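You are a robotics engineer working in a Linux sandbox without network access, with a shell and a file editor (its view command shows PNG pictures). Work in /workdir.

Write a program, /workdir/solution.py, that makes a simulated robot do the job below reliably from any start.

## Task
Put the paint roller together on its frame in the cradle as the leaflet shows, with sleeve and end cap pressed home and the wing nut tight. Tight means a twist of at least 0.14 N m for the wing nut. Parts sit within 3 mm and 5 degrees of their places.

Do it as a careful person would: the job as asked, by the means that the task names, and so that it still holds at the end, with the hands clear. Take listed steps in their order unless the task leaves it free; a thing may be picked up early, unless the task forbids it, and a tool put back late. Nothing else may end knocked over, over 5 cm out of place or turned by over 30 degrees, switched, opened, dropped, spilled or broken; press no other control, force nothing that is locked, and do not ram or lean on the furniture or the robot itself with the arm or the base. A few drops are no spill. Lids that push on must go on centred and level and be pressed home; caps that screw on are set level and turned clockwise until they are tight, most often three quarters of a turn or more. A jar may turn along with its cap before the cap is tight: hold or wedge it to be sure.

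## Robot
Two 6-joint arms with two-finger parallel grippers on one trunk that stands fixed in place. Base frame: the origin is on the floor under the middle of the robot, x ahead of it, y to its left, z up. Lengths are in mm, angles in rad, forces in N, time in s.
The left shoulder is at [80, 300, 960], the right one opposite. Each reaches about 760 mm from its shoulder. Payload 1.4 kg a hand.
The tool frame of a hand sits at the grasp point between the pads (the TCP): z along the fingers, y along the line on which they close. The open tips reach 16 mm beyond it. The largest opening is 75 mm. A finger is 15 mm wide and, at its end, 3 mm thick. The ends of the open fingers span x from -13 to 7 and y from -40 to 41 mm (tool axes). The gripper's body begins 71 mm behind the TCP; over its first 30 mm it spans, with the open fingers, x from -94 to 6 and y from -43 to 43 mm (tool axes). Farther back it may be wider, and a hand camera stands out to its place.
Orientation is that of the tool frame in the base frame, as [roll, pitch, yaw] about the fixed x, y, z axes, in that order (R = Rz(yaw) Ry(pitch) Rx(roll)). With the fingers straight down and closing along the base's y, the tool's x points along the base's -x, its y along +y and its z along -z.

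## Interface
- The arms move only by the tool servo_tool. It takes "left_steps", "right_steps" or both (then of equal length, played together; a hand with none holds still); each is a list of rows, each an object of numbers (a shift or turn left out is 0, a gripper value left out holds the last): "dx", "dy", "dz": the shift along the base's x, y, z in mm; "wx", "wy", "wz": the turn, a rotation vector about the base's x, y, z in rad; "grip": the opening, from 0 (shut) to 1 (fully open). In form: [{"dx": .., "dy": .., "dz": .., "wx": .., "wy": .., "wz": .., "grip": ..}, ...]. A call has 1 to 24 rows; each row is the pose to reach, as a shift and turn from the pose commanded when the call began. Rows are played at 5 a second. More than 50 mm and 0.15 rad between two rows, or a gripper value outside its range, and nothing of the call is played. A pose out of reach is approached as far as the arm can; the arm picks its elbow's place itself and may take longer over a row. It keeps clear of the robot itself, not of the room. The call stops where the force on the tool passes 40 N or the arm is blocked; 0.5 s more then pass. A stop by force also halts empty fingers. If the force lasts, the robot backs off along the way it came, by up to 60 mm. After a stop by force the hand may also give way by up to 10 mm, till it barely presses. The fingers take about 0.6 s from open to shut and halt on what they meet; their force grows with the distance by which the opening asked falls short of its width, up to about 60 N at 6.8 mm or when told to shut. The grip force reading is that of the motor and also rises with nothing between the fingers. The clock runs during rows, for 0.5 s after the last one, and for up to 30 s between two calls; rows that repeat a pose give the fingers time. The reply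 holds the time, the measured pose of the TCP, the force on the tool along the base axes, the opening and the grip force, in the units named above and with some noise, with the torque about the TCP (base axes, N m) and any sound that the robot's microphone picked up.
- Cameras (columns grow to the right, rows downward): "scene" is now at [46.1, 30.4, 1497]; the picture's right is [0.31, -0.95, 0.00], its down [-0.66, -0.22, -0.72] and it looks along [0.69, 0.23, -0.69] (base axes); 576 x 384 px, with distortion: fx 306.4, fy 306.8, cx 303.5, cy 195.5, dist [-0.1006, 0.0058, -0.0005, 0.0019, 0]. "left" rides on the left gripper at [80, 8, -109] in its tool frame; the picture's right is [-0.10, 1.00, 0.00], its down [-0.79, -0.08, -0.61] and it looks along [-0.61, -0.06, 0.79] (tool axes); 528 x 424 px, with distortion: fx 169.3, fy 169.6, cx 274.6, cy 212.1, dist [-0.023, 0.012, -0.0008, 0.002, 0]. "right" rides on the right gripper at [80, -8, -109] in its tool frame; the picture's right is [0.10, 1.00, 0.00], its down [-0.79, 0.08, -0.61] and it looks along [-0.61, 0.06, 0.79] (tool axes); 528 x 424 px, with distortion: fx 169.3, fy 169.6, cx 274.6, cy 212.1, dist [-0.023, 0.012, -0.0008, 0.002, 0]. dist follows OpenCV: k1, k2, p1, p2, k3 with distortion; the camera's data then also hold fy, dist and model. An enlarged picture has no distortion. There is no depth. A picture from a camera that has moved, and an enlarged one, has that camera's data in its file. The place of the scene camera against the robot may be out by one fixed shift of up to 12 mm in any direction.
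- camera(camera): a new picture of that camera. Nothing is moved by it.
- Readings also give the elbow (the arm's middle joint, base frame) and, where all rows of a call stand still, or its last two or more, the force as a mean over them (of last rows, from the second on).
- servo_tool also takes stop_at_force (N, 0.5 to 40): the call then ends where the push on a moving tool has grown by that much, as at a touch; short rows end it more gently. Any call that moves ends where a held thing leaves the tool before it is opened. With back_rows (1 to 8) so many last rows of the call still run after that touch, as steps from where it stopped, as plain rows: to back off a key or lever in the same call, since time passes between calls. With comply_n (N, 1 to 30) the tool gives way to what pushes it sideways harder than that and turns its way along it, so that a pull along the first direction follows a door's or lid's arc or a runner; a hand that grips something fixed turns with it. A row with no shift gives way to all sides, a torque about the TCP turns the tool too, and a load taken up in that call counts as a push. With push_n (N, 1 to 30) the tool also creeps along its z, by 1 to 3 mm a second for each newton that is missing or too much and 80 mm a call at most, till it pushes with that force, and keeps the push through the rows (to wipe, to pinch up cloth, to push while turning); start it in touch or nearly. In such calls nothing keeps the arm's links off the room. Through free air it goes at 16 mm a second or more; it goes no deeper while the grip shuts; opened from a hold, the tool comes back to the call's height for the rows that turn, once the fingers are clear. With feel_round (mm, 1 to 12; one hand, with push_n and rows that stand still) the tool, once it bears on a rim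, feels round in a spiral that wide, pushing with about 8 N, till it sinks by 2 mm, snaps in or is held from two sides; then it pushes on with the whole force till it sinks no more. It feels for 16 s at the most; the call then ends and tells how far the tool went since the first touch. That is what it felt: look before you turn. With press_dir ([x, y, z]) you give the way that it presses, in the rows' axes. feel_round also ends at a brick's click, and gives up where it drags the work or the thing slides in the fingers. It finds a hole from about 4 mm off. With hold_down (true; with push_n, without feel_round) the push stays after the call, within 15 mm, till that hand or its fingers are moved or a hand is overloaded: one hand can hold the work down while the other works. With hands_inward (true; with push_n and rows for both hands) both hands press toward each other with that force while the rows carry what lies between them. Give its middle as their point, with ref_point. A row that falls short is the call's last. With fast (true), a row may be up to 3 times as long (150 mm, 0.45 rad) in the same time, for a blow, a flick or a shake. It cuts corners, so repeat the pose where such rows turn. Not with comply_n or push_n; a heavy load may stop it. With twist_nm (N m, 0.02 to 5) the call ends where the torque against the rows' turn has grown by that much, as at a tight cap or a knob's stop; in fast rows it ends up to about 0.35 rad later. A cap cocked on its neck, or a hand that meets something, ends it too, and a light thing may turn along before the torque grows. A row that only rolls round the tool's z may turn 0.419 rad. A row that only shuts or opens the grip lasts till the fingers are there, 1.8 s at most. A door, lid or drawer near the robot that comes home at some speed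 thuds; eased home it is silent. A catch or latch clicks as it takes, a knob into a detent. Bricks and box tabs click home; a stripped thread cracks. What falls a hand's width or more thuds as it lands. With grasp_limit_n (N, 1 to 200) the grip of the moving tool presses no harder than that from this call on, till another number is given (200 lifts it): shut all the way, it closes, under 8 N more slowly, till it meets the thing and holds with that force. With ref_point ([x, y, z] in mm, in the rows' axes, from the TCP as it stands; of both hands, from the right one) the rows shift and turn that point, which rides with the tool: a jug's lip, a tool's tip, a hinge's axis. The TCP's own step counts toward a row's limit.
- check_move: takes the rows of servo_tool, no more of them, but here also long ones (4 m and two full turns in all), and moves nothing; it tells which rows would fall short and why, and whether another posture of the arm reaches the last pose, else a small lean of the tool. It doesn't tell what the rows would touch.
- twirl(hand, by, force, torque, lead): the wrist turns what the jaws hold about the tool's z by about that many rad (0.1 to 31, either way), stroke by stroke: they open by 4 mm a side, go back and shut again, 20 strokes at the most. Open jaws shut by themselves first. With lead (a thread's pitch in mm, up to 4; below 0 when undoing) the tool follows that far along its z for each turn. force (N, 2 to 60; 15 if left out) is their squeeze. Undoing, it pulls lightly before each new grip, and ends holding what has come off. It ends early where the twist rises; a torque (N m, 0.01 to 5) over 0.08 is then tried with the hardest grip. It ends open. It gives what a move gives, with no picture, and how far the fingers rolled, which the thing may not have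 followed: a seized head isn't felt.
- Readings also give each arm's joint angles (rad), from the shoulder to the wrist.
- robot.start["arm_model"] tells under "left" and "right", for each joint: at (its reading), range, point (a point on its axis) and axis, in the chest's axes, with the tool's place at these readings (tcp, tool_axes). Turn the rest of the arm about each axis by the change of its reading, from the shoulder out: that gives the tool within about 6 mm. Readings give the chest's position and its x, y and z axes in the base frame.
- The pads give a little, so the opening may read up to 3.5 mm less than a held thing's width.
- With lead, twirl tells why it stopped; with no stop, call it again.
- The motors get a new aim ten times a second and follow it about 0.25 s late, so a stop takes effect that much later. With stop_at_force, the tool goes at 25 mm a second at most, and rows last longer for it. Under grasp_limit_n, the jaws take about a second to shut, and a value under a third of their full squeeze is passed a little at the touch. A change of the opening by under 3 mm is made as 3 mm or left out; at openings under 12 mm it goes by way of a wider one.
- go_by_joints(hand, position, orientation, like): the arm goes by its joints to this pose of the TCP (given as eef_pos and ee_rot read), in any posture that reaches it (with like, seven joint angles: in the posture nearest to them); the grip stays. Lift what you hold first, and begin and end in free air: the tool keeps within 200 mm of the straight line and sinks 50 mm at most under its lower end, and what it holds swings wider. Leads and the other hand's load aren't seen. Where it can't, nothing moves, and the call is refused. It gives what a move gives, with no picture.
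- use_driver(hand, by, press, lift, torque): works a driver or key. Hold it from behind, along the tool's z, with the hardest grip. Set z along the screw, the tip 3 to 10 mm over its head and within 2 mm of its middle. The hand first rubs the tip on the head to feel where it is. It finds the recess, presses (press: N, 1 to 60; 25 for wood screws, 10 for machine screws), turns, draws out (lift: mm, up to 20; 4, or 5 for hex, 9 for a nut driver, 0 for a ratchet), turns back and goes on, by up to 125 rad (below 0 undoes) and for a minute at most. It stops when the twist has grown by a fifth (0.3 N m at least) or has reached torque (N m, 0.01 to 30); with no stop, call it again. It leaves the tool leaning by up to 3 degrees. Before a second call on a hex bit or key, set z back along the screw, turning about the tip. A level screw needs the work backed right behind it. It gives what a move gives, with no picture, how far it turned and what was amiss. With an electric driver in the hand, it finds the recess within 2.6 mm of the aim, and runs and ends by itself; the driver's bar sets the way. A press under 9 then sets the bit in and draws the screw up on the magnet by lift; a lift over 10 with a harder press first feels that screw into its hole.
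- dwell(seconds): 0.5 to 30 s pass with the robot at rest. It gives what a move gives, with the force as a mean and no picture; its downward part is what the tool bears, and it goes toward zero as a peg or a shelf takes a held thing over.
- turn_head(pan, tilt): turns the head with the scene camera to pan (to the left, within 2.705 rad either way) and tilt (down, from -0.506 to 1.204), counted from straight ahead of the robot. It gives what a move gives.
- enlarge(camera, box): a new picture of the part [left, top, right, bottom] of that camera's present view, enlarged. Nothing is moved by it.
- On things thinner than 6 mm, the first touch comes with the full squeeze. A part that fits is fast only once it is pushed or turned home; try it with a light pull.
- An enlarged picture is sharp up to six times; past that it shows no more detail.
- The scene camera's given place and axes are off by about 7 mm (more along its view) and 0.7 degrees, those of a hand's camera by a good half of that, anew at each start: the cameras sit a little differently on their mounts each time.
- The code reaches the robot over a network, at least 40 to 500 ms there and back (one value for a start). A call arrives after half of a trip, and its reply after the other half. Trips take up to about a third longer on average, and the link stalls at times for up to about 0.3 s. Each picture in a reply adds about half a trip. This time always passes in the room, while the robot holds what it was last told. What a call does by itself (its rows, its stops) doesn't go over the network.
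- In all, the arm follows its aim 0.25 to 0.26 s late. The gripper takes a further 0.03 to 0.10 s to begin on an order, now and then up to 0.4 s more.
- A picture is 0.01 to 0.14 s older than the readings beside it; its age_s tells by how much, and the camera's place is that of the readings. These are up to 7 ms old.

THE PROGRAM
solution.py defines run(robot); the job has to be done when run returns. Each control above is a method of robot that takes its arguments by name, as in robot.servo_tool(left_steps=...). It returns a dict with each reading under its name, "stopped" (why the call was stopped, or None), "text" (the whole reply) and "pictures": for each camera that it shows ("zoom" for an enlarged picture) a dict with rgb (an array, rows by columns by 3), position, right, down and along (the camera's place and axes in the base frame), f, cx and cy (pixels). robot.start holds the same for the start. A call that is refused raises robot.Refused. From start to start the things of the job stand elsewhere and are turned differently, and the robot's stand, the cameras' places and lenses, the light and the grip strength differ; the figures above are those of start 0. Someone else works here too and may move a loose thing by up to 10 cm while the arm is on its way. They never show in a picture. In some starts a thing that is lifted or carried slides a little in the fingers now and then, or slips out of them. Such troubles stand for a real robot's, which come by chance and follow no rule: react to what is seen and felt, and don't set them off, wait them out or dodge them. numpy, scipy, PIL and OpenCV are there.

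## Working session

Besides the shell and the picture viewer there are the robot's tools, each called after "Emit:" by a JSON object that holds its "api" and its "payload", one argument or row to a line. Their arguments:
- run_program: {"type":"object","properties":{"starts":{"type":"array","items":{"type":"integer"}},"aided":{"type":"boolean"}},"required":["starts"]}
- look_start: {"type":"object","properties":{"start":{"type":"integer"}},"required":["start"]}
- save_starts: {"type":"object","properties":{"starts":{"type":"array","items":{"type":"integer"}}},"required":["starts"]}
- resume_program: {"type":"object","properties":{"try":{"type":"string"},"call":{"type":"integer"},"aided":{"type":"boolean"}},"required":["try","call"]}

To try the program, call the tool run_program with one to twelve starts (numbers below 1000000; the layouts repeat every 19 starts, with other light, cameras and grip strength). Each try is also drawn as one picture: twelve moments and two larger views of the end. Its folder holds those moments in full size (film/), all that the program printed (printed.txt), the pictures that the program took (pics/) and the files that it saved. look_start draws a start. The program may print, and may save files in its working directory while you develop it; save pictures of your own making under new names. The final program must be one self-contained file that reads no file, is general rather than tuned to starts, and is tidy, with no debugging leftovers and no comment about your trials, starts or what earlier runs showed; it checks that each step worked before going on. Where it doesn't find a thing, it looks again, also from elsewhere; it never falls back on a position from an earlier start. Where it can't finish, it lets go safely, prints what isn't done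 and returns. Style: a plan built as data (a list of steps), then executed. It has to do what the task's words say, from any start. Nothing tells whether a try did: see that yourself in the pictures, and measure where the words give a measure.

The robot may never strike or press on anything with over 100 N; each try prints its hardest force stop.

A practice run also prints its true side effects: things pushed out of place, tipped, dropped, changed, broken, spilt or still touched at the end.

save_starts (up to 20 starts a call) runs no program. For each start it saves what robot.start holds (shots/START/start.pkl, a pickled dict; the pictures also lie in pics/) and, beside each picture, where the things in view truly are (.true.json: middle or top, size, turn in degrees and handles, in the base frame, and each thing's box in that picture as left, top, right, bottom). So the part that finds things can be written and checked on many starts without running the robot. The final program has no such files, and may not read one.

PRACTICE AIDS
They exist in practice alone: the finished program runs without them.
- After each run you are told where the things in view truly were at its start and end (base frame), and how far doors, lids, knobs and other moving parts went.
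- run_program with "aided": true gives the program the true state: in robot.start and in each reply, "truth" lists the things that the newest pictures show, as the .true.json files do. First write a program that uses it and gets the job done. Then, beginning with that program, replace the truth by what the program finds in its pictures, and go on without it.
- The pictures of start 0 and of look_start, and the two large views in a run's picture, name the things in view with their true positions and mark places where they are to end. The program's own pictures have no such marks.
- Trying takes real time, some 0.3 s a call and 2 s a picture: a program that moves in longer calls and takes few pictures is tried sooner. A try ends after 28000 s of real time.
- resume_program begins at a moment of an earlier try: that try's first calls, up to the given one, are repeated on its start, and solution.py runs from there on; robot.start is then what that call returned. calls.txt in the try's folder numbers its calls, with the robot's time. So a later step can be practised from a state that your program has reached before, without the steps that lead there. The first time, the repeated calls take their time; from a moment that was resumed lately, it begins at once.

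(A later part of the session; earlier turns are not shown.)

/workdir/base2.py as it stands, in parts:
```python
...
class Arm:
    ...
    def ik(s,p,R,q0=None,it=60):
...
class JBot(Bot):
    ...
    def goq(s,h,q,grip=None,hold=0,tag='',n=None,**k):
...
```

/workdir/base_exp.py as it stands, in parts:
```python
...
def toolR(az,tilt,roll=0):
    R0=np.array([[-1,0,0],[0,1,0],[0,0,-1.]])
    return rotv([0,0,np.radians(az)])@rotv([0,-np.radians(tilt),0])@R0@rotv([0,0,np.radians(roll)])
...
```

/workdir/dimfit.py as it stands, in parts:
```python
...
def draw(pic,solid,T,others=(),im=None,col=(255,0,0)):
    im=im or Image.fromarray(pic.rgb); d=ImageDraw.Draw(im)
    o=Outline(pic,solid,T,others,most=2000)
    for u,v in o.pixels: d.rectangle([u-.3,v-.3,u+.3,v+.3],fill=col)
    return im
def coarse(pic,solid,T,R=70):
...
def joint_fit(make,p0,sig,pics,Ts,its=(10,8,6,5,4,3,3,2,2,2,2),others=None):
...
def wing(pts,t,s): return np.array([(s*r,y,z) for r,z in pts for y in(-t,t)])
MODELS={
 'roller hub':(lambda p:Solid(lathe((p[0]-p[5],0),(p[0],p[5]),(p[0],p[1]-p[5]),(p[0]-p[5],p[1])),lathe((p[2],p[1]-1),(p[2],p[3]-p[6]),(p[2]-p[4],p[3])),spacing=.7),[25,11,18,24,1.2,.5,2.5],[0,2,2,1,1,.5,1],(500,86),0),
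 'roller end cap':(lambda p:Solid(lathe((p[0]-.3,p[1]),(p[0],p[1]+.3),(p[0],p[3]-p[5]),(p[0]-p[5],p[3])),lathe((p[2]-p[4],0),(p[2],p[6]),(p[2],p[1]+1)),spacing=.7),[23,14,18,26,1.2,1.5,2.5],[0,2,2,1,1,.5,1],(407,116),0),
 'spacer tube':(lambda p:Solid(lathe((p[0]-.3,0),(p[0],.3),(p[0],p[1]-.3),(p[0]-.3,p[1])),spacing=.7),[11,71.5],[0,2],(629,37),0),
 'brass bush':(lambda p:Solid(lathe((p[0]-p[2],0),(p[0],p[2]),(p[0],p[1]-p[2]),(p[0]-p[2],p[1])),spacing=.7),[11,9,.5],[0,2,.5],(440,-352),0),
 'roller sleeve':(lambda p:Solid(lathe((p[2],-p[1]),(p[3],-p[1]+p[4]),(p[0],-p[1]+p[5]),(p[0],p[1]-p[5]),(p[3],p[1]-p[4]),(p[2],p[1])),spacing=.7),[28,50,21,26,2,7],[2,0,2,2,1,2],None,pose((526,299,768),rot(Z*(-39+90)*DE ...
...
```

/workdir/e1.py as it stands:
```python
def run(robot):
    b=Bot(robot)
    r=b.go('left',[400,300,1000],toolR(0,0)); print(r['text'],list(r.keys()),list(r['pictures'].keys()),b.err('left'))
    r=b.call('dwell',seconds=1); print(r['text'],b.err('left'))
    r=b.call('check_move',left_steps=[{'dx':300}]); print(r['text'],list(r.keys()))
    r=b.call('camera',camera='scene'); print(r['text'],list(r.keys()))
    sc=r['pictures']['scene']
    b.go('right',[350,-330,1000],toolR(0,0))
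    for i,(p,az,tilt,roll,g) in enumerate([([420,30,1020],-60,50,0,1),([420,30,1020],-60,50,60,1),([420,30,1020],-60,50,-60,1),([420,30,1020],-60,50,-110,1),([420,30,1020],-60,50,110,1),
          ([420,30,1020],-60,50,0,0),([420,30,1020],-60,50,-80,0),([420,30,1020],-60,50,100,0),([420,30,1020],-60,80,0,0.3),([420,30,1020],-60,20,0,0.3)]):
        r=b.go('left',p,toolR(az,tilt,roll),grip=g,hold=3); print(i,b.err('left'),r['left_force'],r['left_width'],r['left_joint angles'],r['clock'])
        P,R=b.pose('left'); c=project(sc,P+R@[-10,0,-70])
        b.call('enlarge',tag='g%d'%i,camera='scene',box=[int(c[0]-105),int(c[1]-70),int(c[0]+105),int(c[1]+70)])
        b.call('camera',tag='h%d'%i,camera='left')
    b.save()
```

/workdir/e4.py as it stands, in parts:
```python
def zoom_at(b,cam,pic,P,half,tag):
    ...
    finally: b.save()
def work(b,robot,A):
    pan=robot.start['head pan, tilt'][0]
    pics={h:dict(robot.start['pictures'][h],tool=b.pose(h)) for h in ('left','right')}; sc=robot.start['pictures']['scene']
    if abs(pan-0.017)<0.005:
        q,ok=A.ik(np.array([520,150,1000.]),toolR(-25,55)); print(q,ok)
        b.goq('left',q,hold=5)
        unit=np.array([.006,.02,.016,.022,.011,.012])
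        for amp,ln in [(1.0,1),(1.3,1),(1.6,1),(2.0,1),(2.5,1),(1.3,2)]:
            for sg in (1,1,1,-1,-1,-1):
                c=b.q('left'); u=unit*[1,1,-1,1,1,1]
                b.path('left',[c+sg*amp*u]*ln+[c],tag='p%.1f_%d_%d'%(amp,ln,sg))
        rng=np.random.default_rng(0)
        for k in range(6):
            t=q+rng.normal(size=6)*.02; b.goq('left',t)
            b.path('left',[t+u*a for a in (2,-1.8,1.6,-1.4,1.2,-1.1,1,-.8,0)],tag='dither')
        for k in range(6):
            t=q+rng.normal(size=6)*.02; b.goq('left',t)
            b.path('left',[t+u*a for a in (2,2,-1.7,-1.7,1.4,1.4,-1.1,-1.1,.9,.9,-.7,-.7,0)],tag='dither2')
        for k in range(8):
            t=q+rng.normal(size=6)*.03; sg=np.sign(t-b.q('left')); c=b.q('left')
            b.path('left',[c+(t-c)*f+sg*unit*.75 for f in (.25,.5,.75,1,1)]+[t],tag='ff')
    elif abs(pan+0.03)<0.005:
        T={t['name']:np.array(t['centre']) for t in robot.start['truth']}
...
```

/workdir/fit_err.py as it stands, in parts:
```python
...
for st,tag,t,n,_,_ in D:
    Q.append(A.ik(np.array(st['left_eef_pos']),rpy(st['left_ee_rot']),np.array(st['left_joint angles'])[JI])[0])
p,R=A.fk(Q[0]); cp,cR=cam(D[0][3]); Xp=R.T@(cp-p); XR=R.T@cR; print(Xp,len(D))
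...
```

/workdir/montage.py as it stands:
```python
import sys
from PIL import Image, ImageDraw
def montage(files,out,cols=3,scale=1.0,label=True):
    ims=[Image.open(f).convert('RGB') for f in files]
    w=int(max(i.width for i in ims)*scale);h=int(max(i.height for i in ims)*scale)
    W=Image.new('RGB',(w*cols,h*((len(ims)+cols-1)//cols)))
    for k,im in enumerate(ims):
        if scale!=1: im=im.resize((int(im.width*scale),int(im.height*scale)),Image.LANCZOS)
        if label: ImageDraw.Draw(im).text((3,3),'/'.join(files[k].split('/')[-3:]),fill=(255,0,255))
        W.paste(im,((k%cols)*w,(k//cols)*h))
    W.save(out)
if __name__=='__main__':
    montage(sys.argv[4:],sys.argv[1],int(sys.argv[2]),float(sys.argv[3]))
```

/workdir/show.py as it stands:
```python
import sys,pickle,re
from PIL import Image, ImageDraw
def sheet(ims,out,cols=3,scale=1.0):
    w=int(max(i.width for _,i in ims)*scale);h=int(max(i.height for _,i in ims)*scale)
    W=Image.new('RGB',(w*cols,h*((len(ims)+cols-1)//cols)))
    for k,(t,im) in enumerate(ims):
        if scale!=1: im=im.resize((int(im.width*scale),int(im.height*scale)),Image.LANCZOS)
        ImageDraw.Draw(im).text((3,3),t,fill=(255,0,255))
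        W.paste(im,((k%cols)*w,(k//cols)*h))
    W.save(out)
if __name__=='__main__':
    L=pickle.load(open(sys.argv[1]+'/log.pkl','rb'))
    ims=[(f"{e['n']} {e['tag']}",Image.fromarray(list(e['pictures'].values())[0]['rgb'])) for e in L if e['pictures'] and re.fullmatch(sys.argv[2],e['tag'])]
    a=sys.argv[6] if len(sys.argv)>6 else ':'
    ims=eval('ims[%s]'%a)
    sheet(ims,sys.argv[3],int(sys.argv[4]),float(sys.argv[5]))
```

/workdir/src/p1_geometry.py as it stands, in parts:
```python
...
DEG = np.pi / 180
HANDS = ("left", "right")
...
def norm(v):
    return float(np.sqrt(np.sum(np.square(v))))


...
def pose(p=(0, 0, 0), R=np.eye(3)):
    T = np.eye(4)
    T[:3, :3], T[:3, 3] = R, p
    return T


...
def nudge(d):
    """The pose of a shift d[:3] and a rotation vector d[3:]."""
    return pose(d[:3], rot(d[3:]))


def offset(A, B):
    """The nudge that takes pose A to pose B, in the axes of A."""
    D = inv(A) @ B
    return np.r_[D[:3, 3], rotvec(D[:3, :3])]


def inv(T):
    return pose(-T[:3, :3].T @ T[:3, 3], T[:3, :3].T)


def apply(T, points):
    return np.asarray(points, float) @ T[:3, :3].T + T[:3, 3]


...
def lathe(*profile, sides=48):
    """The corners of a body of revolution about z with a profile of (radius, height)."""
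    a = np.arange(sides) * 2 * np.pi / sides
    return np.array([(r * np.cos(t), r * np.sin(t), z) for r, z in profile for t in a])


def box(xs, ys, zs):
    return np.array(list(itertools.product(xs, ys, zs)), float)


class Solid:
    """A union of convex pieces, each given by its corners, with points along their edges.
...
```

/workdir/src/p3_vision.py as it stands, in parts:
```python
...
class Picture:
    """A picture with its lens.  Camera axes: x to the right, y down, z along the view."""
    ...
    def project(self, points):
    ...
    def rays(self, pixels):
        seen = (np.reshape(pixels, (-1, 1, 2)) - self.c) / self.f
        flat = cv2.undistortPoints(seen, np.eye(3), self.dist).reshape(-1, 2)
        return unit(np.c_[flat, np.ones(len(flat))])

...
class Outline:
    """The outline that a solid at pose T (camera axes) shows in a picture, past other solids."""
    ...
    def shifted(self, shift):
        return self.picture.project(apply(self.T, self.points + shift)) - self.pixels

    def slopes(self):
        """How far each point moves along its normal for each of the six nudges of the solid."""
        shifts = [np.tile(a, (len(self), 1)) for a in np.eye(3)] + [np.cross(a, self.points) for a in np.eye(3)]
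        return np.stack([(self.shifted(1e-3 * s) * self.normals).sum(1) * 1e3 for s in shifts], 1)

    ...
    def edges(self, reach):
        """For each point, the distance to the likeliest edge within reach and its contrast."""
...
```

View /workdir/v/m1.png

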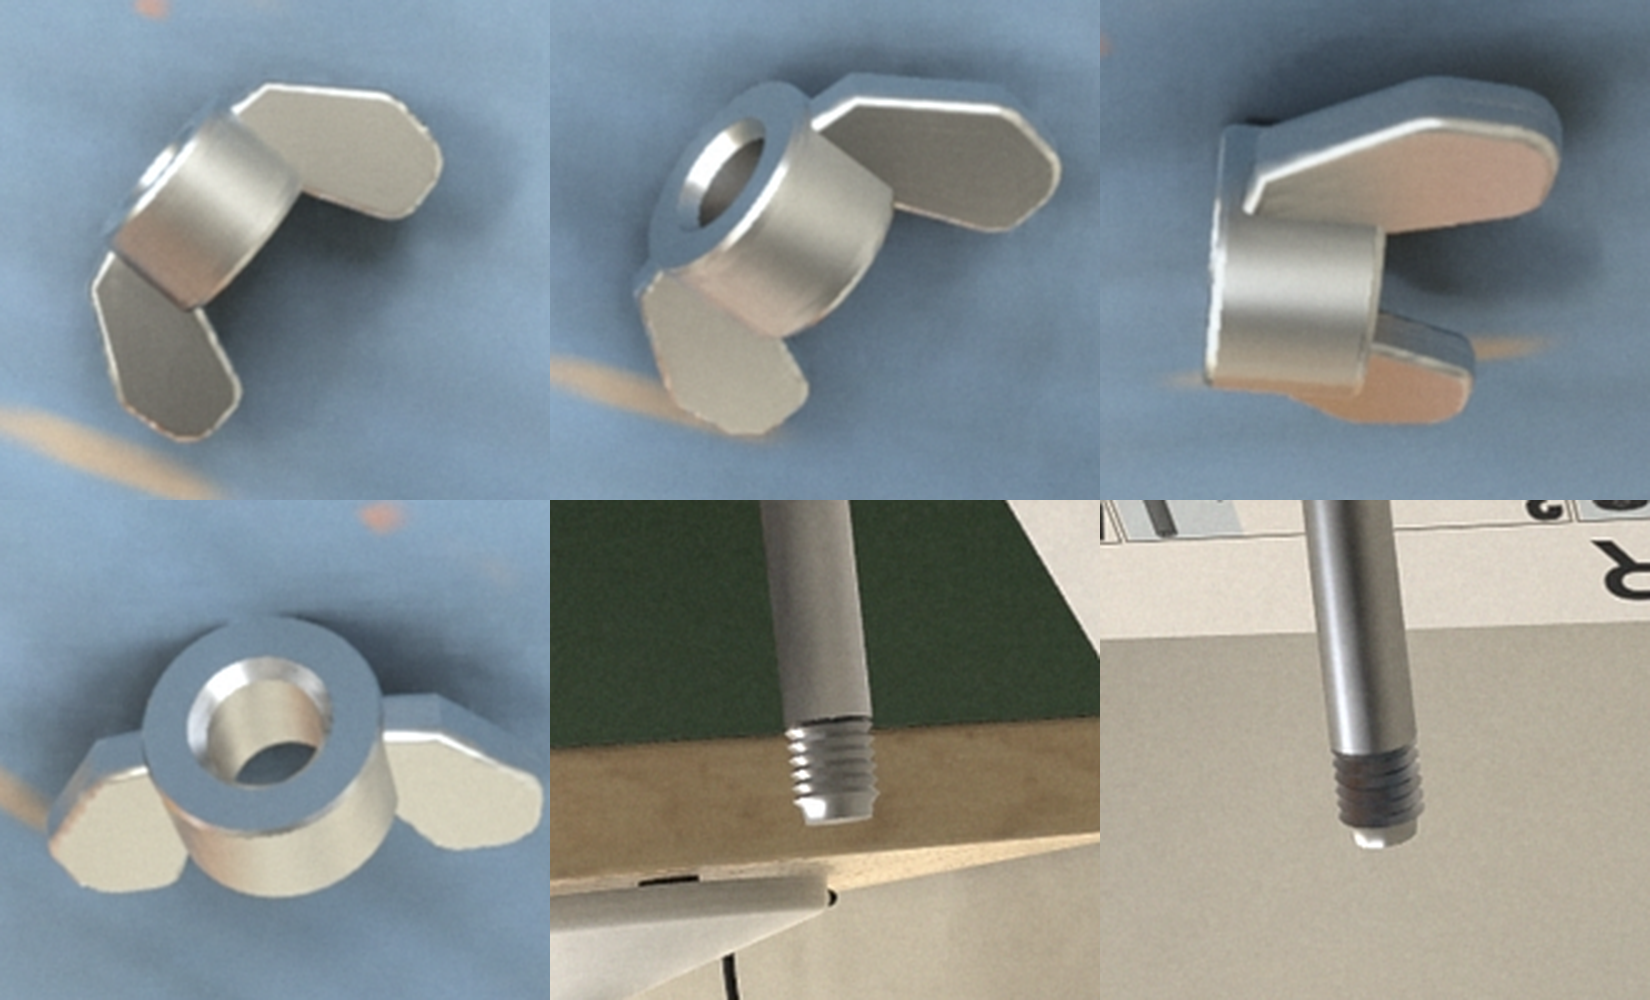

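```bash
cd /workdir; cat > dimfit2.py <<'EOF'
from dimfit import *
L=pickle.load(open('runs/007_start2/log.pkl','rb')); ims=[]
def pics_of(*tags): return [Picture('h',e['pictures']['zoom']) for e in L if e['tag'] in tags]
make=lambda p:Solid(lathe((p[0],0),(p[0],p[1])),*[wing(p[4:].reshape(-1,2),p[2],s) for s in(1,-1)],bores=[(p[3],0,-1),(p[3],p[1],1)],creases=True,spacing=.5)
p0=[8.5,10,2,5.2, 7,1.2,12.8,2.3,20,12,19.5,18,17.3,20.3,14.5,21,11,18.7,7,9];sig=[0,.5,.2,.5,0,1,1,1,.3,1,1,1,1,1,1,.3,1,1,0,1]
pics=pics_of('wing nut'); W=MODELS['wing nut'][4]
Ts=[coarse(pic,make(np.array(p0,float)),inv(pic.reported)@W) for pic in pics]
p,Ts=joint_fit(make,p0,sig,pics,Ts,its=(9,9,6,5,4,3,3,2,2,2,2))
for pic,T in zip(pics,Ts):
    print('   ',(pic.reported@T)[:3,3],(pic.reported@T)[:3,2]/DEG,(pic.reported@T)[:3,1]/DEG); c=pic.project(apply(T,[0,0,10.])).astype(int)
    big=Image.fromarray(pic.rgb).resize((528*2,424*2),Image.LANCZOS); d=ImageDraw.Draw(big)
    for u,v in Outline(pic,make(p),T,(),2000).pixels*2+.5: d.ellipse([u-1,v-1,u+1,v+1],fill=(255,0,0))
    ims.append(('nut',big.crop((2*c[0]-264,2*c[1]-212,2*c[0]+264,2*c[1]+212))))
make=lambda p:Solid(lathe((p[2],-p[1]),(p[3],-p[1]+p[4]),(p[0],-p[1]+p[5]),(p[0],p[1]-p[5]),(p[3],p[1]-p[4]),(p[2],p[1])),spacing=.7)
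p0=[28,50,24,26.3,1.5,5];sig=[1,0,2,2,1,2]; pics=pics_of('roller sleeve'); W=MODELS['roller sleeve'][4]
Ts=[coarse(pic,make(np.array(p0,float)),inv(pic.reported)@W) for pic in pics]
p,Ts=joint_fit(make,p0,sig,pics,Ts,its=(25,20,15,10,9,6,5,4,3,3,2,2,2,2))
for pic,T in zip(pics,Ts): print('   ',(pic.reported@T)[:3,3],(pic.reported@T)[:3,2]/DEG); ims.append(('sl',draw(pic,make(p),T)))
sheet(ims,'v/m1.png',4,.85)
# bore of sleeve
pic,T=pics[2],Ts[2]
for uv in [(92,104),(99,104),(158,173),(160,168),(275,35),(280,35)]:
    for zz in(50,-50):
        e=inv(T)[:3,3]; d=T[:3,:3].T@pic.rays(np.array(uv,float))[0]; P=e+d*(zz-e[2])/d[2]
        if norm(P[:2])<30: print(uv,P,norm(P[:2]))
EOF
python3 dimfit2.py
cat > t3.py <<'EOF'
from dimfit import *
L=pickle.load(open('runs/007_start2/log.pkl','rb'))
import json
ims=[]
d=json.load(open('runs/003_start2/pics/007_zoom.json')); d['rgb']=np.array(Image.open('runs/003_start2/pics/007_zoom.png').convert('RGB'))
pic=Picture('s',d)
def hit(uv,z):
    e=pic.reported[:3,3]; d=pic.reported[:3,:3]@pic.rays(np.array(uv,float))[0]; return e+d*(z-e[2])/d[2]
tip=hit((108,34),934); print('tip',tip)
for z in (780,785,790,795,800): print('collar',z,hit((112,226),z)-tip,hit((91,226),z)-hit((133,226),z))
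for n,uv,z in [('base fl bottom',(39,346),740),('base fr bottom',(495,336),740),('base fl top',(38,329),755),('base fr top',(496,319),755),('base bl top',(40,210),755),('base br top',(478,203),755),
  ('block fl top',(75,266),790),('block bl top',(75,198),790),('block fl bot',(78,298),755),('post f bot l',(392,297),755),('post f bot r',(443,296),755),('post top fl',(415,172),865),('post top fr',(477,171),865),('post top bl',(404,97),865),('post top br',(464,96),865),
  ('handle l',(296,150),853),('handle r',(554,143),853),('bend',(228,150),853),('upright',(226,232),790)]: print(n,hit(uv,z)-[*tip[:2],0])
EOF
python3 t3.py
```

```text
params [ 8.5  10.36  1.94  4.88  7.    0.94 13.11  2.25 20.07 11.55 19.54 18.61 17.43 20.07 14.36 20.93 11.34 19.1   7.    9.  ] sd [0.09 0.03 0.09 0.18 0.14 0.12 0.11 0.16 0.15 0.28 0.36 0.22 0.24 0.13 0.15 0.22 0.32] med [0.3  0.69 0.4  0.98]
    [ 406.01 -119.45  738.18] [15.18 55.17  2.95] [ 0.69 -3.25 57.2 ]
    [ 403.05 -120.5   755.4 ] [15.55 55.09  2.34] [-0.67 -2.24 57.25]
    [ 401.97 -120.19  757.58] [16.7  54.81 -0.29] [-1.77  0.84 57.26]
    [ 412.78 -111.48  750.38] [19.38 53.66  5.25] [-1.31 -5.11 57.05]
params [28.78 50.   26.6  27.38  1.45  4.82] sd [0.05 0.13 0.25 0.55 0.26] med [0.34 0.15 0.19]
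    [523.82 299.16 770.41] [35.48 44.99  0.44]
    [524.27 303.85 771.46] [35.9  44.64 -1.13]
    [523.6  295.71 769.17] [36.24 44.38 -0.5 ]
(92, 104) [  0.87 -20.92 -50.  ] 20.93944918643233
(99, 104) [  0.34 -19.22 -50.  ] 19.219344972241174
(158, 173) [-18.92  -6.15 -50.  ] 19.88880926162697
(160, 168) [-17.97  -5.66 -50.  ] 18.838151855882014
(275, 35) [  2.85  19.7  -50.  ] 19.902476063438154
(280, 35) [  2.51  20.66 -50.  ] 20.813085209623733
tip [572.59   5.95 934.  ]
collar 780 [  10.03    1.75 -154.  ] [ 0.64 22.34  0.  ]
collar 785 [   6.13    1.68 -149.  ] [ 0.64 22.18  0.  ]
collar 790 [   2.23    1.6  -144.  ] [ 0.63 22.02  0.  ]
collar 795 [  -1.67    1.53 -139.  ] [ 0.63 21.86  0.  ]
collar 800 [  -5.57    1.46 -134.  ] [ 0.62 21.7   0.  ]
base fl bottom [-38.87  42.32 740.  ]
base fr bottom [ -39.45 -202.28  740.  ]
base fl top [-38.13  41.96 755.  ]
base fr top [ -38.69 -200.44  755.  ]
base bl top [ 41.92  41.92 755.  ]
base br top [  39.87 -201.75  755.  ]
block fl top [-23.33  20.99 790.  ]
block bl top [ 21.61  21.01 790.  ]
block fl bot [-18.66  20.86 755.  ]
post f bot l [ -22.84 -146.93  755.  ]
post f bot r [ -22.97 -174.26  755.  ]
post top fl [ -27.72 -144.84  865.  ]
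post top fr [ -27.96 -174.58  865.  ]
post top bl [  20.44 -144.99  865.  ]
post top br [  20.25 -174.78  865.  ]
handle l [ -2.1  -90.52 853.  ]
handle r [  -1.25 -218.35  853.  ]
bend [ -1.14 -57.02 853.  ]
upright [ -3.46 -57.96 790.  ]
```

View /workdir/v/m1.png

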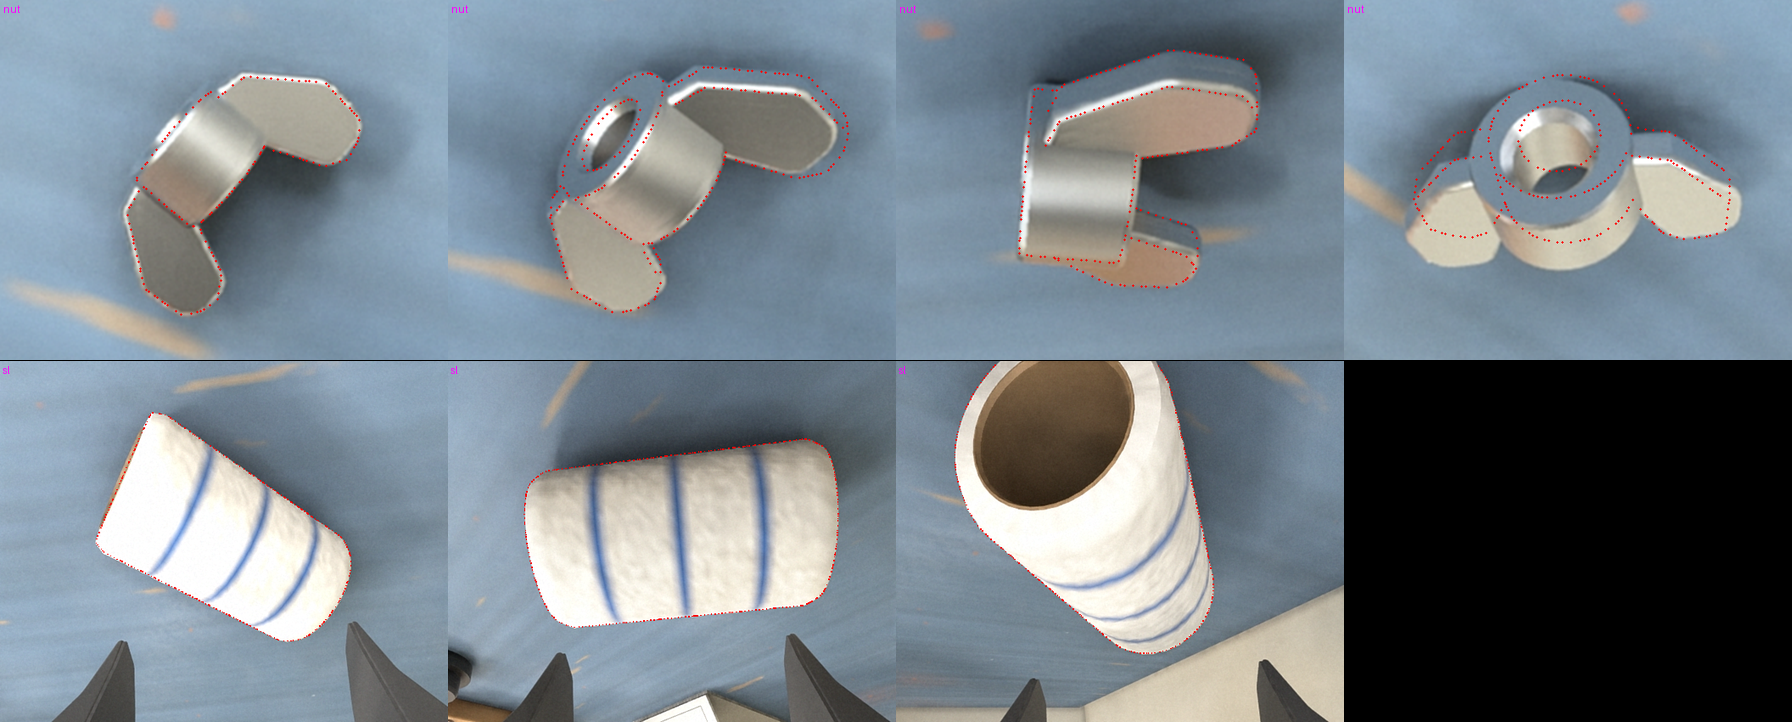

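```bash
cd /workdir
cat > fingerfit.py <<'EOF'
from dimfit import *
from scipy.spatial import cKDTree
def tool(st,h): return pose(st[h+'_eef_pos'],Rotation.from_euler('xyz',st[h+'_ee_rot']).as_matrix())
def finger(p):
    s=[box(p[4*i:4*i+2],p[4*i+2:4*i+4],[z]) for i,z in enumerate((16,p[12],-50))]
    return np.vstack(s[:2]),np.vstack(s[1:])
def make(p,w): return Solid(*[(c+[0,w/2,0])*[1,s,1] for c in finger(p) for s in(1,-1)],spacing=.5)
V=[]
for run,st in(('007_start17',17),('007_start2',2)):
    S=pickle.load(open(f'shots/{st}/start.pkl','rb'))
    M={h:inv(tool(S,h))@Picture(h,S['pictures'][h]).reported for h in HANDS}
    for e in pickle.load(open(f'runs/{run}/log.pkl','rb')):
        if not e['pictures']: continue
        pic=Picture('h',list(e['pictures'].values())[0]); s=e['state']
        if e['tag']=='own' or (st==2 and e['n'] in(17,36,39,48,51,62,65,79)):
            h='right' if 45<e['n']<66 and st==2 else 'left'; V.append([pic,inv(M[h]),s[h+'_width'],(st,h),None,e['n']])
        if e['tag']=='g' and e['n'] in(15,20,36,40,44,48): V.append([pic,inv(pic.reported)@tool(s,'left'),s['left_width'],e['n'],inv(M['right']),e['n']])
        if e['tag']=='gs' and e['n'] in(21,27,32,37): V.append([pic,inv(pic.reported)@tool(s,'left'),s['left_width'],e['n'],None,e['n']])
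p0=np.array([-4,2,0,2, -19,4,0,6, -62,6,2,27, -3.]);sig=np.array([3,3,.2,1,5,3,.2,2,10,4,2,4,4.]);p=p0.copy()
keys=list(dict.fromkeys(v[3] for v in V)); D={k:np.eye(4) for k in keys}
for k in keys:
    v=[v for v in V if v[3]==k][0]
    if not isinstance(k,tuple):
        S=make(p,v[2]); T=v[1]
        if v[4] is not None:
            from types import SimpleNamespace
        D[k]=inv(T)@coarse(v[0],S,T,R=30)
    else:
        T=v[1]; T2=coarse(v[0],make(p,v[2]),T,R=30); D[k]=pose((inv(T)@T2)[:3,3])
for reach in(20,16,14,12,10,8,8,6,6,5,4,4,3,3,2,2,2):
    n=len(p); H=np.zeros((n+6*len(keys),)*2); g=np.zeros(len(H)); med=[]; cache={}
    for pic,T,w,k,occ,_ in V:
        w=round(w,0) if w<1 else round(w,1)
        if w not in cache: cache[w]=[make(p,w)]+[make(p+np.eye(n)[i]*.05,w) for i in range(n)]
        S=cache[w][0]; T=T@D[k]; o=Outline(pic,S,T,[] if occ is None else [(make(p,75),occ,4)],most=500)
        d,c=o.edges(reach); wt=c**2/(c**2+50)/(1+(d/(reach/4))**2)*(o.points[:,2]>-48)
        J=np.zeros((len(o),len(H))); i=n+6*keys.index(k); J[:,i:i+6]=o.slopes()
        for j,S2 in enumerate(cache[w][1:]):
            dd,ii=cKDTree(S2.points).query(o.points); J[:,j]=np.where(dd<.1,(o.shifted(S2.points[ii]-o.points)*o.normals).sum(1)/.05,0)
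        H+=J.T@(J*wt[:,None]); g+=J.T@(wt*d); med.append(np.median(np.abs(d)))
    for k in keys:
        i=n+6*keys.index(k); W=np.diag(1/np.array([3,3,3,.007,.007,.007] if isinstance(k,tuple) else [15,15,15,.02,.02,.02])**2)*4; H[i:i+6,i:i+6]+=W; g[i:i+6]+=W@offset(D[k],np.eye(4))
    H[:n,:n]+=np.diag(4/sig**2); g[:n]+=4*(p0-p)/sig**2
    x=np.linalg.solve(H,g); p+=x[:n]
    for j,k in enumerate(keys): D[k]=D[k]@nudge(x[n+6*j:n+6*j+6])
print(p,np.array(med))
for k in keys: o=offset(np.eye(4),D[k]); print(k,o[:3],o[3:]/DEG)
sheet([(str(v[5]),draw(v[0],make(p,v[2]),v[1]@D[v[3]])) for v in V if v[5] in(12,15,17,20,21,32,37,40,44,48,50,79)],'v/m1.png',4,.8)
EOF
time python3 fingerfit.py
```

```text
[ -4.85   4.18  -0.18   3.28  -8.39   3.29  -0.29   1.9  -63.73   9.11   1.78  21.13  14.13] [0.96 0.56 0.79 0.79 0.91 0.73 0.92 0.66 1.06 1.1  0.58 0.81 0.62 0.83 0.73 0.66 0.96 0.59 0.65 0.65 0.66 0.61 0.69 0.73]
(17, 'left') [ 1.77 -1.22 -1.95] [ 0.34 -0.95  0.38]
15 [ -9.8    2.98 -12.83] [ 0.11  2.01 -0.37]
20 [ 2.27  8.05 -6.47] [ 0.01 -0.02 -0.04]
21 [ 1.13 16.98  0.71] [-0.07 -0.01 -0.03]
27 [10.29  1.95  3.28] [ 0.18  0.06 -0.15]
32 [ 17.27 -14.04   3.54] [-0.08 -0.03  0.07]
36 [-24.58 -10.99 -15.03] [ 0.04 -0.14  0.06]
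37 [10.1  -5.63  0.88] [ 0.08 -0.02 -0.27]
40 [-13.63  21.71 -10.74] [ 0.02 -0.02 -0.02]
44 [-24.02   2.22 -10.78] [0.06 0.53 0.92]
48 [ 1.13 -4.91 -7.89] [-0.01 -0.01  0.  ]
(2, 'left') [ 4.32  1.47 -9.12] [-0.61  0.47  0.13]
(2, 'right') [ 1.05  2.56 -4.38] [0.   0.2  0.15]
real	0m10.231s
user	0m17.789s
sys	0m0.177s
```

View /workdir/v/m1.png

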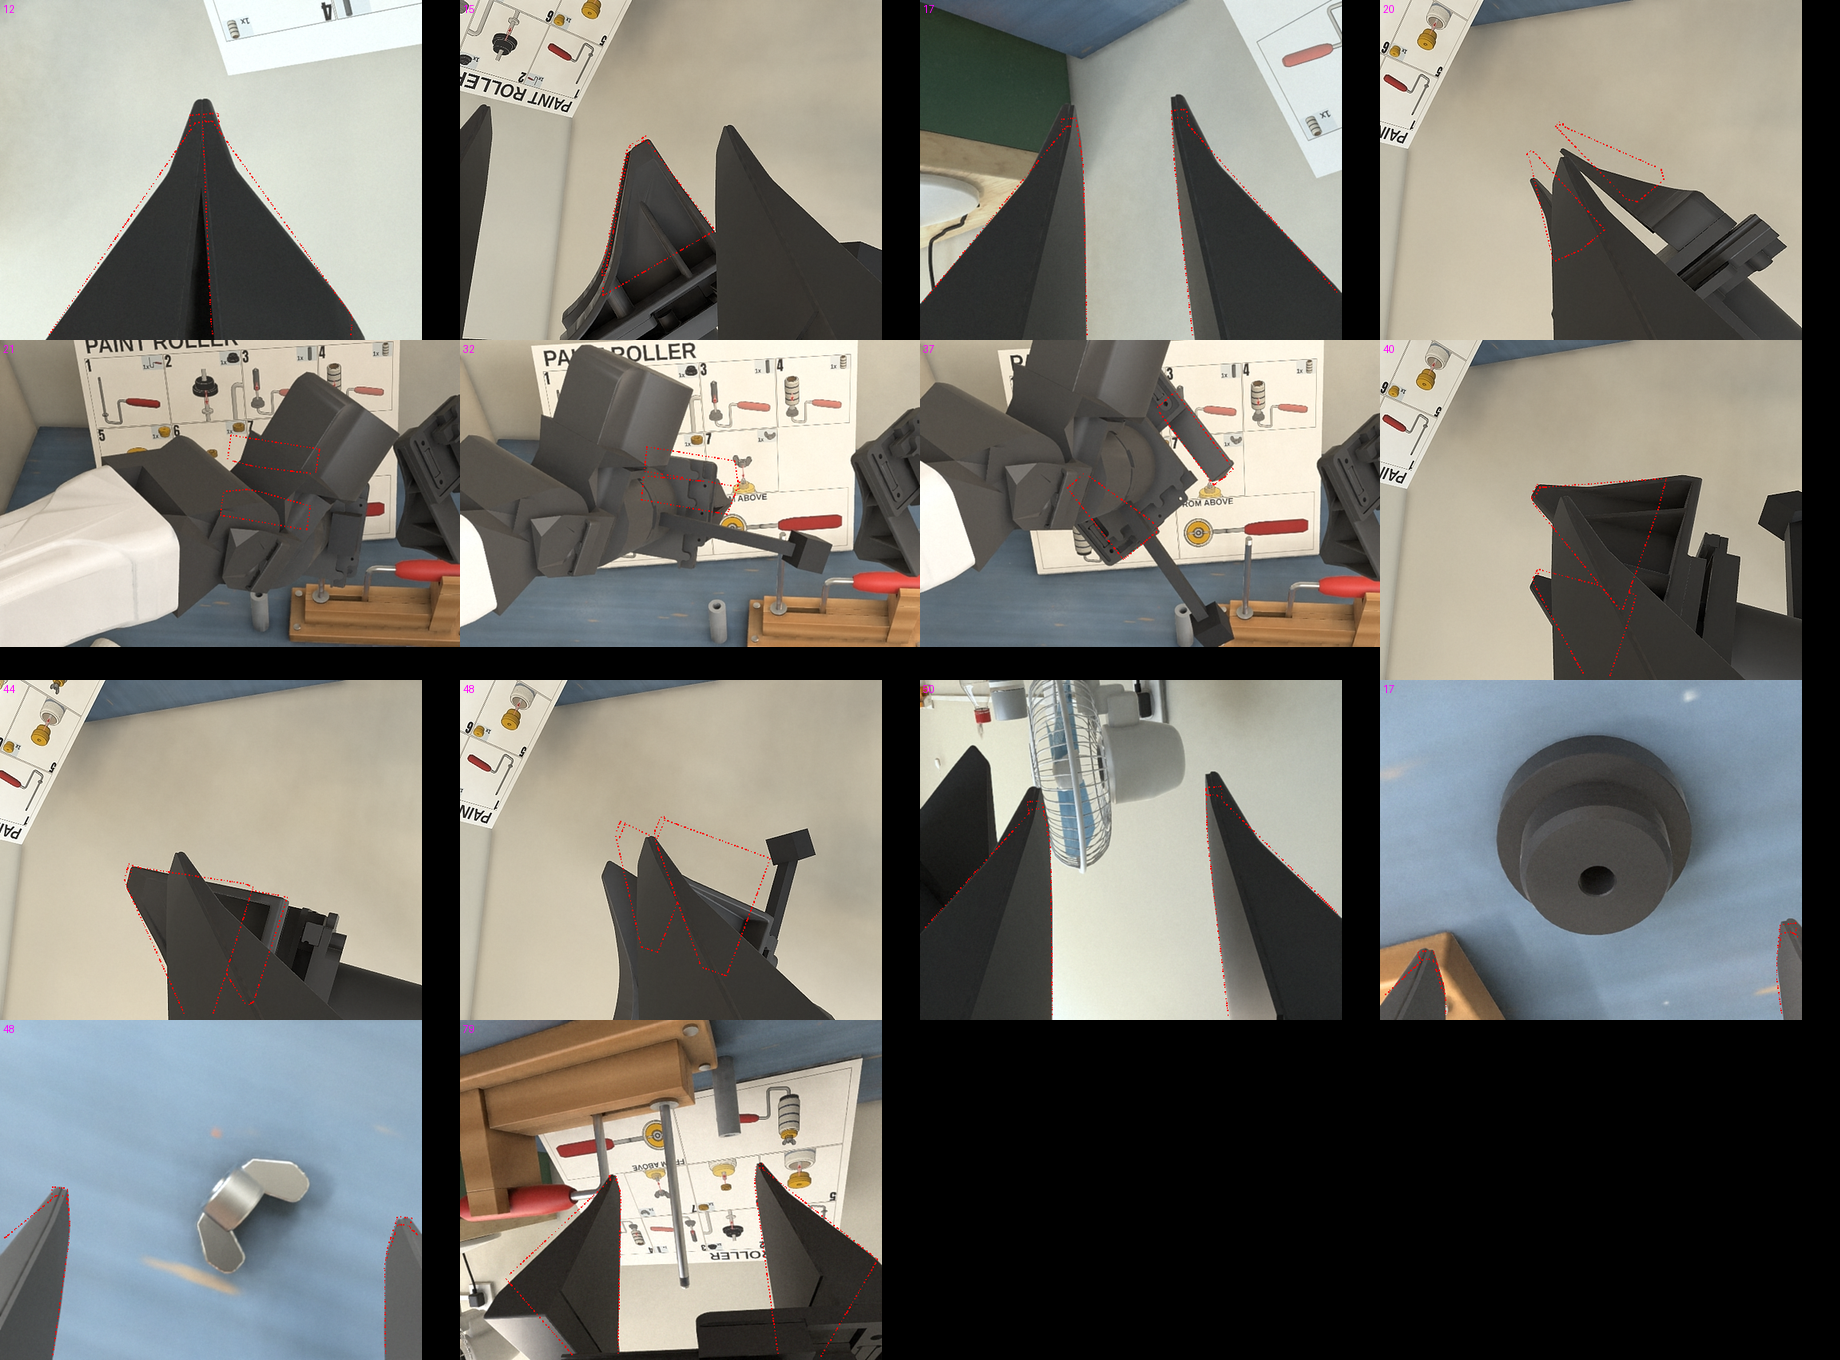

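```bash
cd /workdir; python3 - <<'EOF'
s=open('e4.py').read()
head=s[:s.index('def work(')]
open('e5.py','w').write(head+'''def work(b,robot,A):
    pics={h:dict(robot.start['pictures'][h],tool=b.pose(h)) for h in ('left','right')}; sc=robot.start['pictures']['scene']
    for h,y in (('left',1),('right',-1)):
        b.goq(h,b.arm[h].ik(np.array([420,y*300,1100.]),toolR(0,20))[0])
        b.goq(h,b.arm[h].ik(np.array([480,y*300,1150.]),toolR(0,70))[0])
        for g in (0,.3,.6,1):
            b.goq(h,b.qc[h],grip=g,hold=5); P,R=b.pose(h)
            zoom_at(b,h,pics[h],P+R@[0,0,-5],50 if g<1 else 60,'own '+h)
    if abs(robot.start['head pan, tilt'][0]+0.03)<0.005:
        b.goq('right',b.arm['right'].ik(np.array([350,-400,1100.]),toolR(-10,20))[0])
        for roll,g in [(0,.6),(45,.6),(-45,.6),(-45,0),(-90,.3),(-110,1),(90,1)]:
            q,ok=A.ik(np.array([340,-40,1120.]),toolR(-100,85,roll),[.6,.1,2,-.5,1,-np.radians(roll)]); print(ok,q)
            b.goq('left',q,grip=g,hold=4); P,R=b.pose('left')
            zoom_at(b,'scene',sc,P+R@[-20,0,-25],40,'gs'); zoom_at(b,'scene',sc,P+R@[0,0,-100],100,'gw')
''')
EOF
cat base_exp.py base2.py e5.py > solution.py
```

```text
(no output)
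```

Emit:
{"api": "run_program", "payload": {
  "starts": [2,16,17,18],
  "aided": true
}}

```text
start 2: the program ran to its end; ended at 55 s after 43 calls; force stops 0; side effects: none; picture: runs/008_start2/film.png
truly, at the start (base frame, mm): roller hub middle [500.0, 86.0, 752.0], turned -103.0 degrees; spacer tube middle [629.0, 37.0, 776.0], turned 171.0 degrees; brass bush middle [440.0, -352.0, 744.0], turned -63.0 degrees; roller sleeve middle [526.0, 299.0, 768.0], turned -39.0 degrees; roller end cap middle [407.0, 116.0, 753.0], turned -95.0 degrees; wing nut middle [406.0, -122.0, 749.0], turned 159.0 degrees; roller frame middle [560.0, -107.0, 846.0], turned -90.0 degrees; desk fan speed dial middle [687.0, -592.0, 957.0], turned to 0.0 degrees (shut 0.0, open 120.0)
truly, at the end (base frame, mm): roller hub middle [500.0, 86.0, 752.0], turned -103.0 degrees; spacer tube middle [629.0, 37.0, 776.0], turned 171.0 degrees; brass bush middle [440.0, -352.0, 744.0], turned -63.0 degrees; roller sleeve middle [526.0, 299.0, 768.0], turned -39.0 degrees; roller end cap middle [407.0, 116.0, 753.0], turned -95.0 degrees; wing nut middle [406.0, -122.0, 749.0], turned 159.0 degrees; roller frame middle [560.0, -107.0, 846.0], turned -90.0 degrees; paint stirring stick middle [448.0, -690.0, 912.0], turned -93.0 degrees; desk fan speed dial middle [687.0, -592.0, 957.0], turned to 0.0 degrees (shut 0.0, open 120.0); desk fan vanes middle [713.0, -583.0, 1175.0], turned to 0.0 degrees (shut 0.0, open 180.0); desk fan middle [753.0, -568.0, 1109.0], turned -70.0 degrees
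truly, parts that move: desk fan speed dial turns from 0 (shut) to 120 (open) degrees: 0 at the start, 0 to 0 on the way, 0 at the end; desk fan vanes turns from 0 (shut) to 180 (open) degrees: 0 at the start, 0 to 0 on the way, 0 at the end
True [ 0.53  0.06  1.86 -0.1   0.37 -0.23]
True [ 0.56 -0.05  2.03 -0.18  0.39 -1.  ]
True [ 0.5   0.17  1.78 -0.11  0.34  0.53]
True [ 0.5   0.17  1.78 -0.11  0.34  0.53]
True [ 0.48  0.24  1.82 -0.21  0.32  1.3 ]
True [ 0.48  0.24  1.88 -0.27  0.32  1.65]
True [ 0.57 -0.07  2.17 -0.31  0.4  -1.78]

start 16: the program ran to its end; ended at 26 s after 20 calls; force stops 0; side effects: none; picture: runs/008_start16/film.png
truly, at the start (base frame, mm): roller hub middle [515.0, 165.0, 752.0], turned 7.0 degrees; spacer tube middle [473.0, 47.0, 776.0], turned -159.0 degrees; brass bush middle [430.0, -159.0, 744.0], turned -15.0 degrees; roller sleeve middle [635.0, 95.0, 768.0], turned 95.0 degrees; roller end cap middle [382.0, 4.0, 753.0], turned -61.0 degrees; wing nut middle [522.0, -322.0, 749.0], turned -177.0 degrees; roller frame middle [560.0, -107.0, 846.0], turned -90.0 degrees; desk fan speed dial middle [687.0, -592.0, 957.0], turned to 0.0 degrees (shut 0.0, open 120.0)
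truly, at the end (base frame, mm): roller hub middle [515.0, 165.0, 752.0], turned 7.0 degrees; spacer tube middle [473.0, 47.0, 776.0], turned -159.0 degrees; brass bush middle [430.0, -159.0, 744.0], turned -15.0 degrees; roller sleeve middle [635.0, 95.0, 768.0], turned 95.0 degrees; roller end cap middle [382.0, 4.0, 753.0], turned -61.0 degrees; wing nut middle [522.0, -322.0, 749.0], turned -177.0 degrees; roller frame middle [560.0, -107.0, 846.0], turned -90.0 degrees; desk fan vanes middle [713.0, -583.0, 1175.0], turned to 0.0 degrees (shut 0.0, open 180.0); desk fan middle [753.0, -568.0, 1109.0], turned -70.0 degrees; desk fan speed dial middle [687.0, -592.0, 957.0], turned to 0.0 degrees (shut 0.0, open 120.0)
truly, parts that move: desk fan speed dial turns from 0 (shut) to 120 (open) degrees: 0 at the start, 0 to 0 on the way, 0 at the end; desk fan vanes turns from 0 (shut) to 180 (open) degrees: 0 at the start, 0 to 0 on the way, 0 at the end

start 17: the program ran to its end; ended at 27 s after 20 calls; force stops 0; side effects: none; picture: runs/008_start17/film.png
truly, at the start (base frame, mm): roller hub middle [417.0, -4.0, 752.0], turned -169.0 degrees; spacer tube middle [546.0, 75.0, 776.0], turned -155.0 degrees; brass bush middle [487.0, -270.0, 744.0], turned 93.0 degrees; roller sleeve middle [433.0, 278.0, 768.0], turned -114.0 degrees; roller end cap middle [367.0, -128.0, 753.0], turned 56.0 degrees; wing nut middle [451.0, -173.0, 749.0], turned 119.0 degrees; roller frame middle [560.0, -107.0, 846.0], turned -90.0 degrees; desk fan speed dial middle [687.0, -592.0, 957.0], turned to 0.0 degrees (shut 0.0, open 120.0); paint roller leaflet middle [777.0, 106.0, 873.0], turned -82.0 degrees
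truly, at the end (base frame, mm): roller hub middle [417.0, -4.0, 752.0], turned -169.0 degrees; spacer tube middle [546.0, 75.0, 776.0], turned -155.0 degrees; brass bush middle [487.0, -270.0, 744.0], turned 93.0 degrees; roller sleeve middle [433.0, 278.0, 768.0], turned -114.0 degrees; roller end cap middle [367.0, -128.0, 753.0], turned 56.0 degrees; wing nut middle [451.0, -173.0, 749.0], turned 119.0 degrees; roller frame middle [560.0, -107.0, 846.0], turned -90.0 degrees; desk fan vanes middle [713.0, -583.0, 1175.0], turned to 0.0 degrees (shut 0.0, open 180.0); desk fan middle [753.0, -568.0, 1109.0], turned -70.0 degrees; desk fan speed dial middle [687.0, -592.0, 957.0], turned to 0.0 degrees (shut 0.0, open 120.0); paint stirring stick middle [448.0, -690.0, 912.0], turned -93.0 degrees
truly, parts that move: desk fan speed dial turns from 0 (shut) to 120 (open) degrees: 0 at the start, 0 to 0 on the way, 0 at the end; desk fan vanes turns from 0 (shut) to 180 (open) degrees: 0 at the start, 0 to 0 on the way, 0 at the end

start 18: the program ran to its end; ended at 27 s after 20 calls; force stops 0; side effects: none; picture: runs/008_start18/film.png
truly, at the start (base frame, mm): roller hub middle [421.0, 61.0, 752.0], turned -132.0 degrees; spacer tube middle [695.0, 302.0, 776.0], turned 4.0 degrees; brass bush middle [372.0, 150.0, 744.0], turned -66.0 degrees; roller sleeve middle [517.0, 163.0, 768.0], turned 171.0 degrees; roller end cap middle [402.0, -225.0, 753.0], turned 148.0 degrees; wing nut middle [478.0, -47.0, 749.0], turned 45.0 degrees; roller frame middle [560.0, -107.0, 846.0], turned -90.0 degrees; desk fan speed dial middle [687.0, -592.0, 957.0], turned to 0.0 degrees (shut 0.0, open 120.0)
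truly, at the end (base frame, mm): roller hub middle [421.0, 61.0, 752.0], turned -132.0 degrees; spacer tube middle [695.0, 302.0, 776.0], turned 4.0 degrees; brass bush middle [372.0, 150.0, 744.0], turned -66.0 degrees; roller sleeve middle [517.0, 163.0, 768.0], turned 171.0 degrees; roller end cap middle [402.0, -225.0, 753.0], turned 148.0 degrees; wing nut middle [478.0, -47.0, 749.0], turned 45.0 degrees; roller frame middle [560.0, -107.0, 846.0], turned -90.0 degrees; desk fan vanes middle [713.0, -583.0, 1175.0], turned to 0.0 degrees (shut 0.0, open 180.0); desk fan middle [753.0, -568.0, 1109.0], turned -70.0 degrees; desk fan speed dial middle [687.0, -592.0, 957.0], turned to 0.0 degrees (shut 0.0, open 120.0); paint stirring stick middle [448.0, -690.0, 912.0], turned -93.0 degrees
truly, parts that move: desk fan speed dial turns from 0 (shut) to 120 (open) degrees: 0 at the start, 0 to 0 on the way, 0 at the end; desk fan vanes turns from 0 (shut) to 180 (open) degrees: 0 at the start, 0 to 0 on the way, 0 at the end
```

```bash
cd /workdir; python3 show.py runs/008_start2 'gs|gw' v/m1.png 4 0.8
```

```text
(no output)
```

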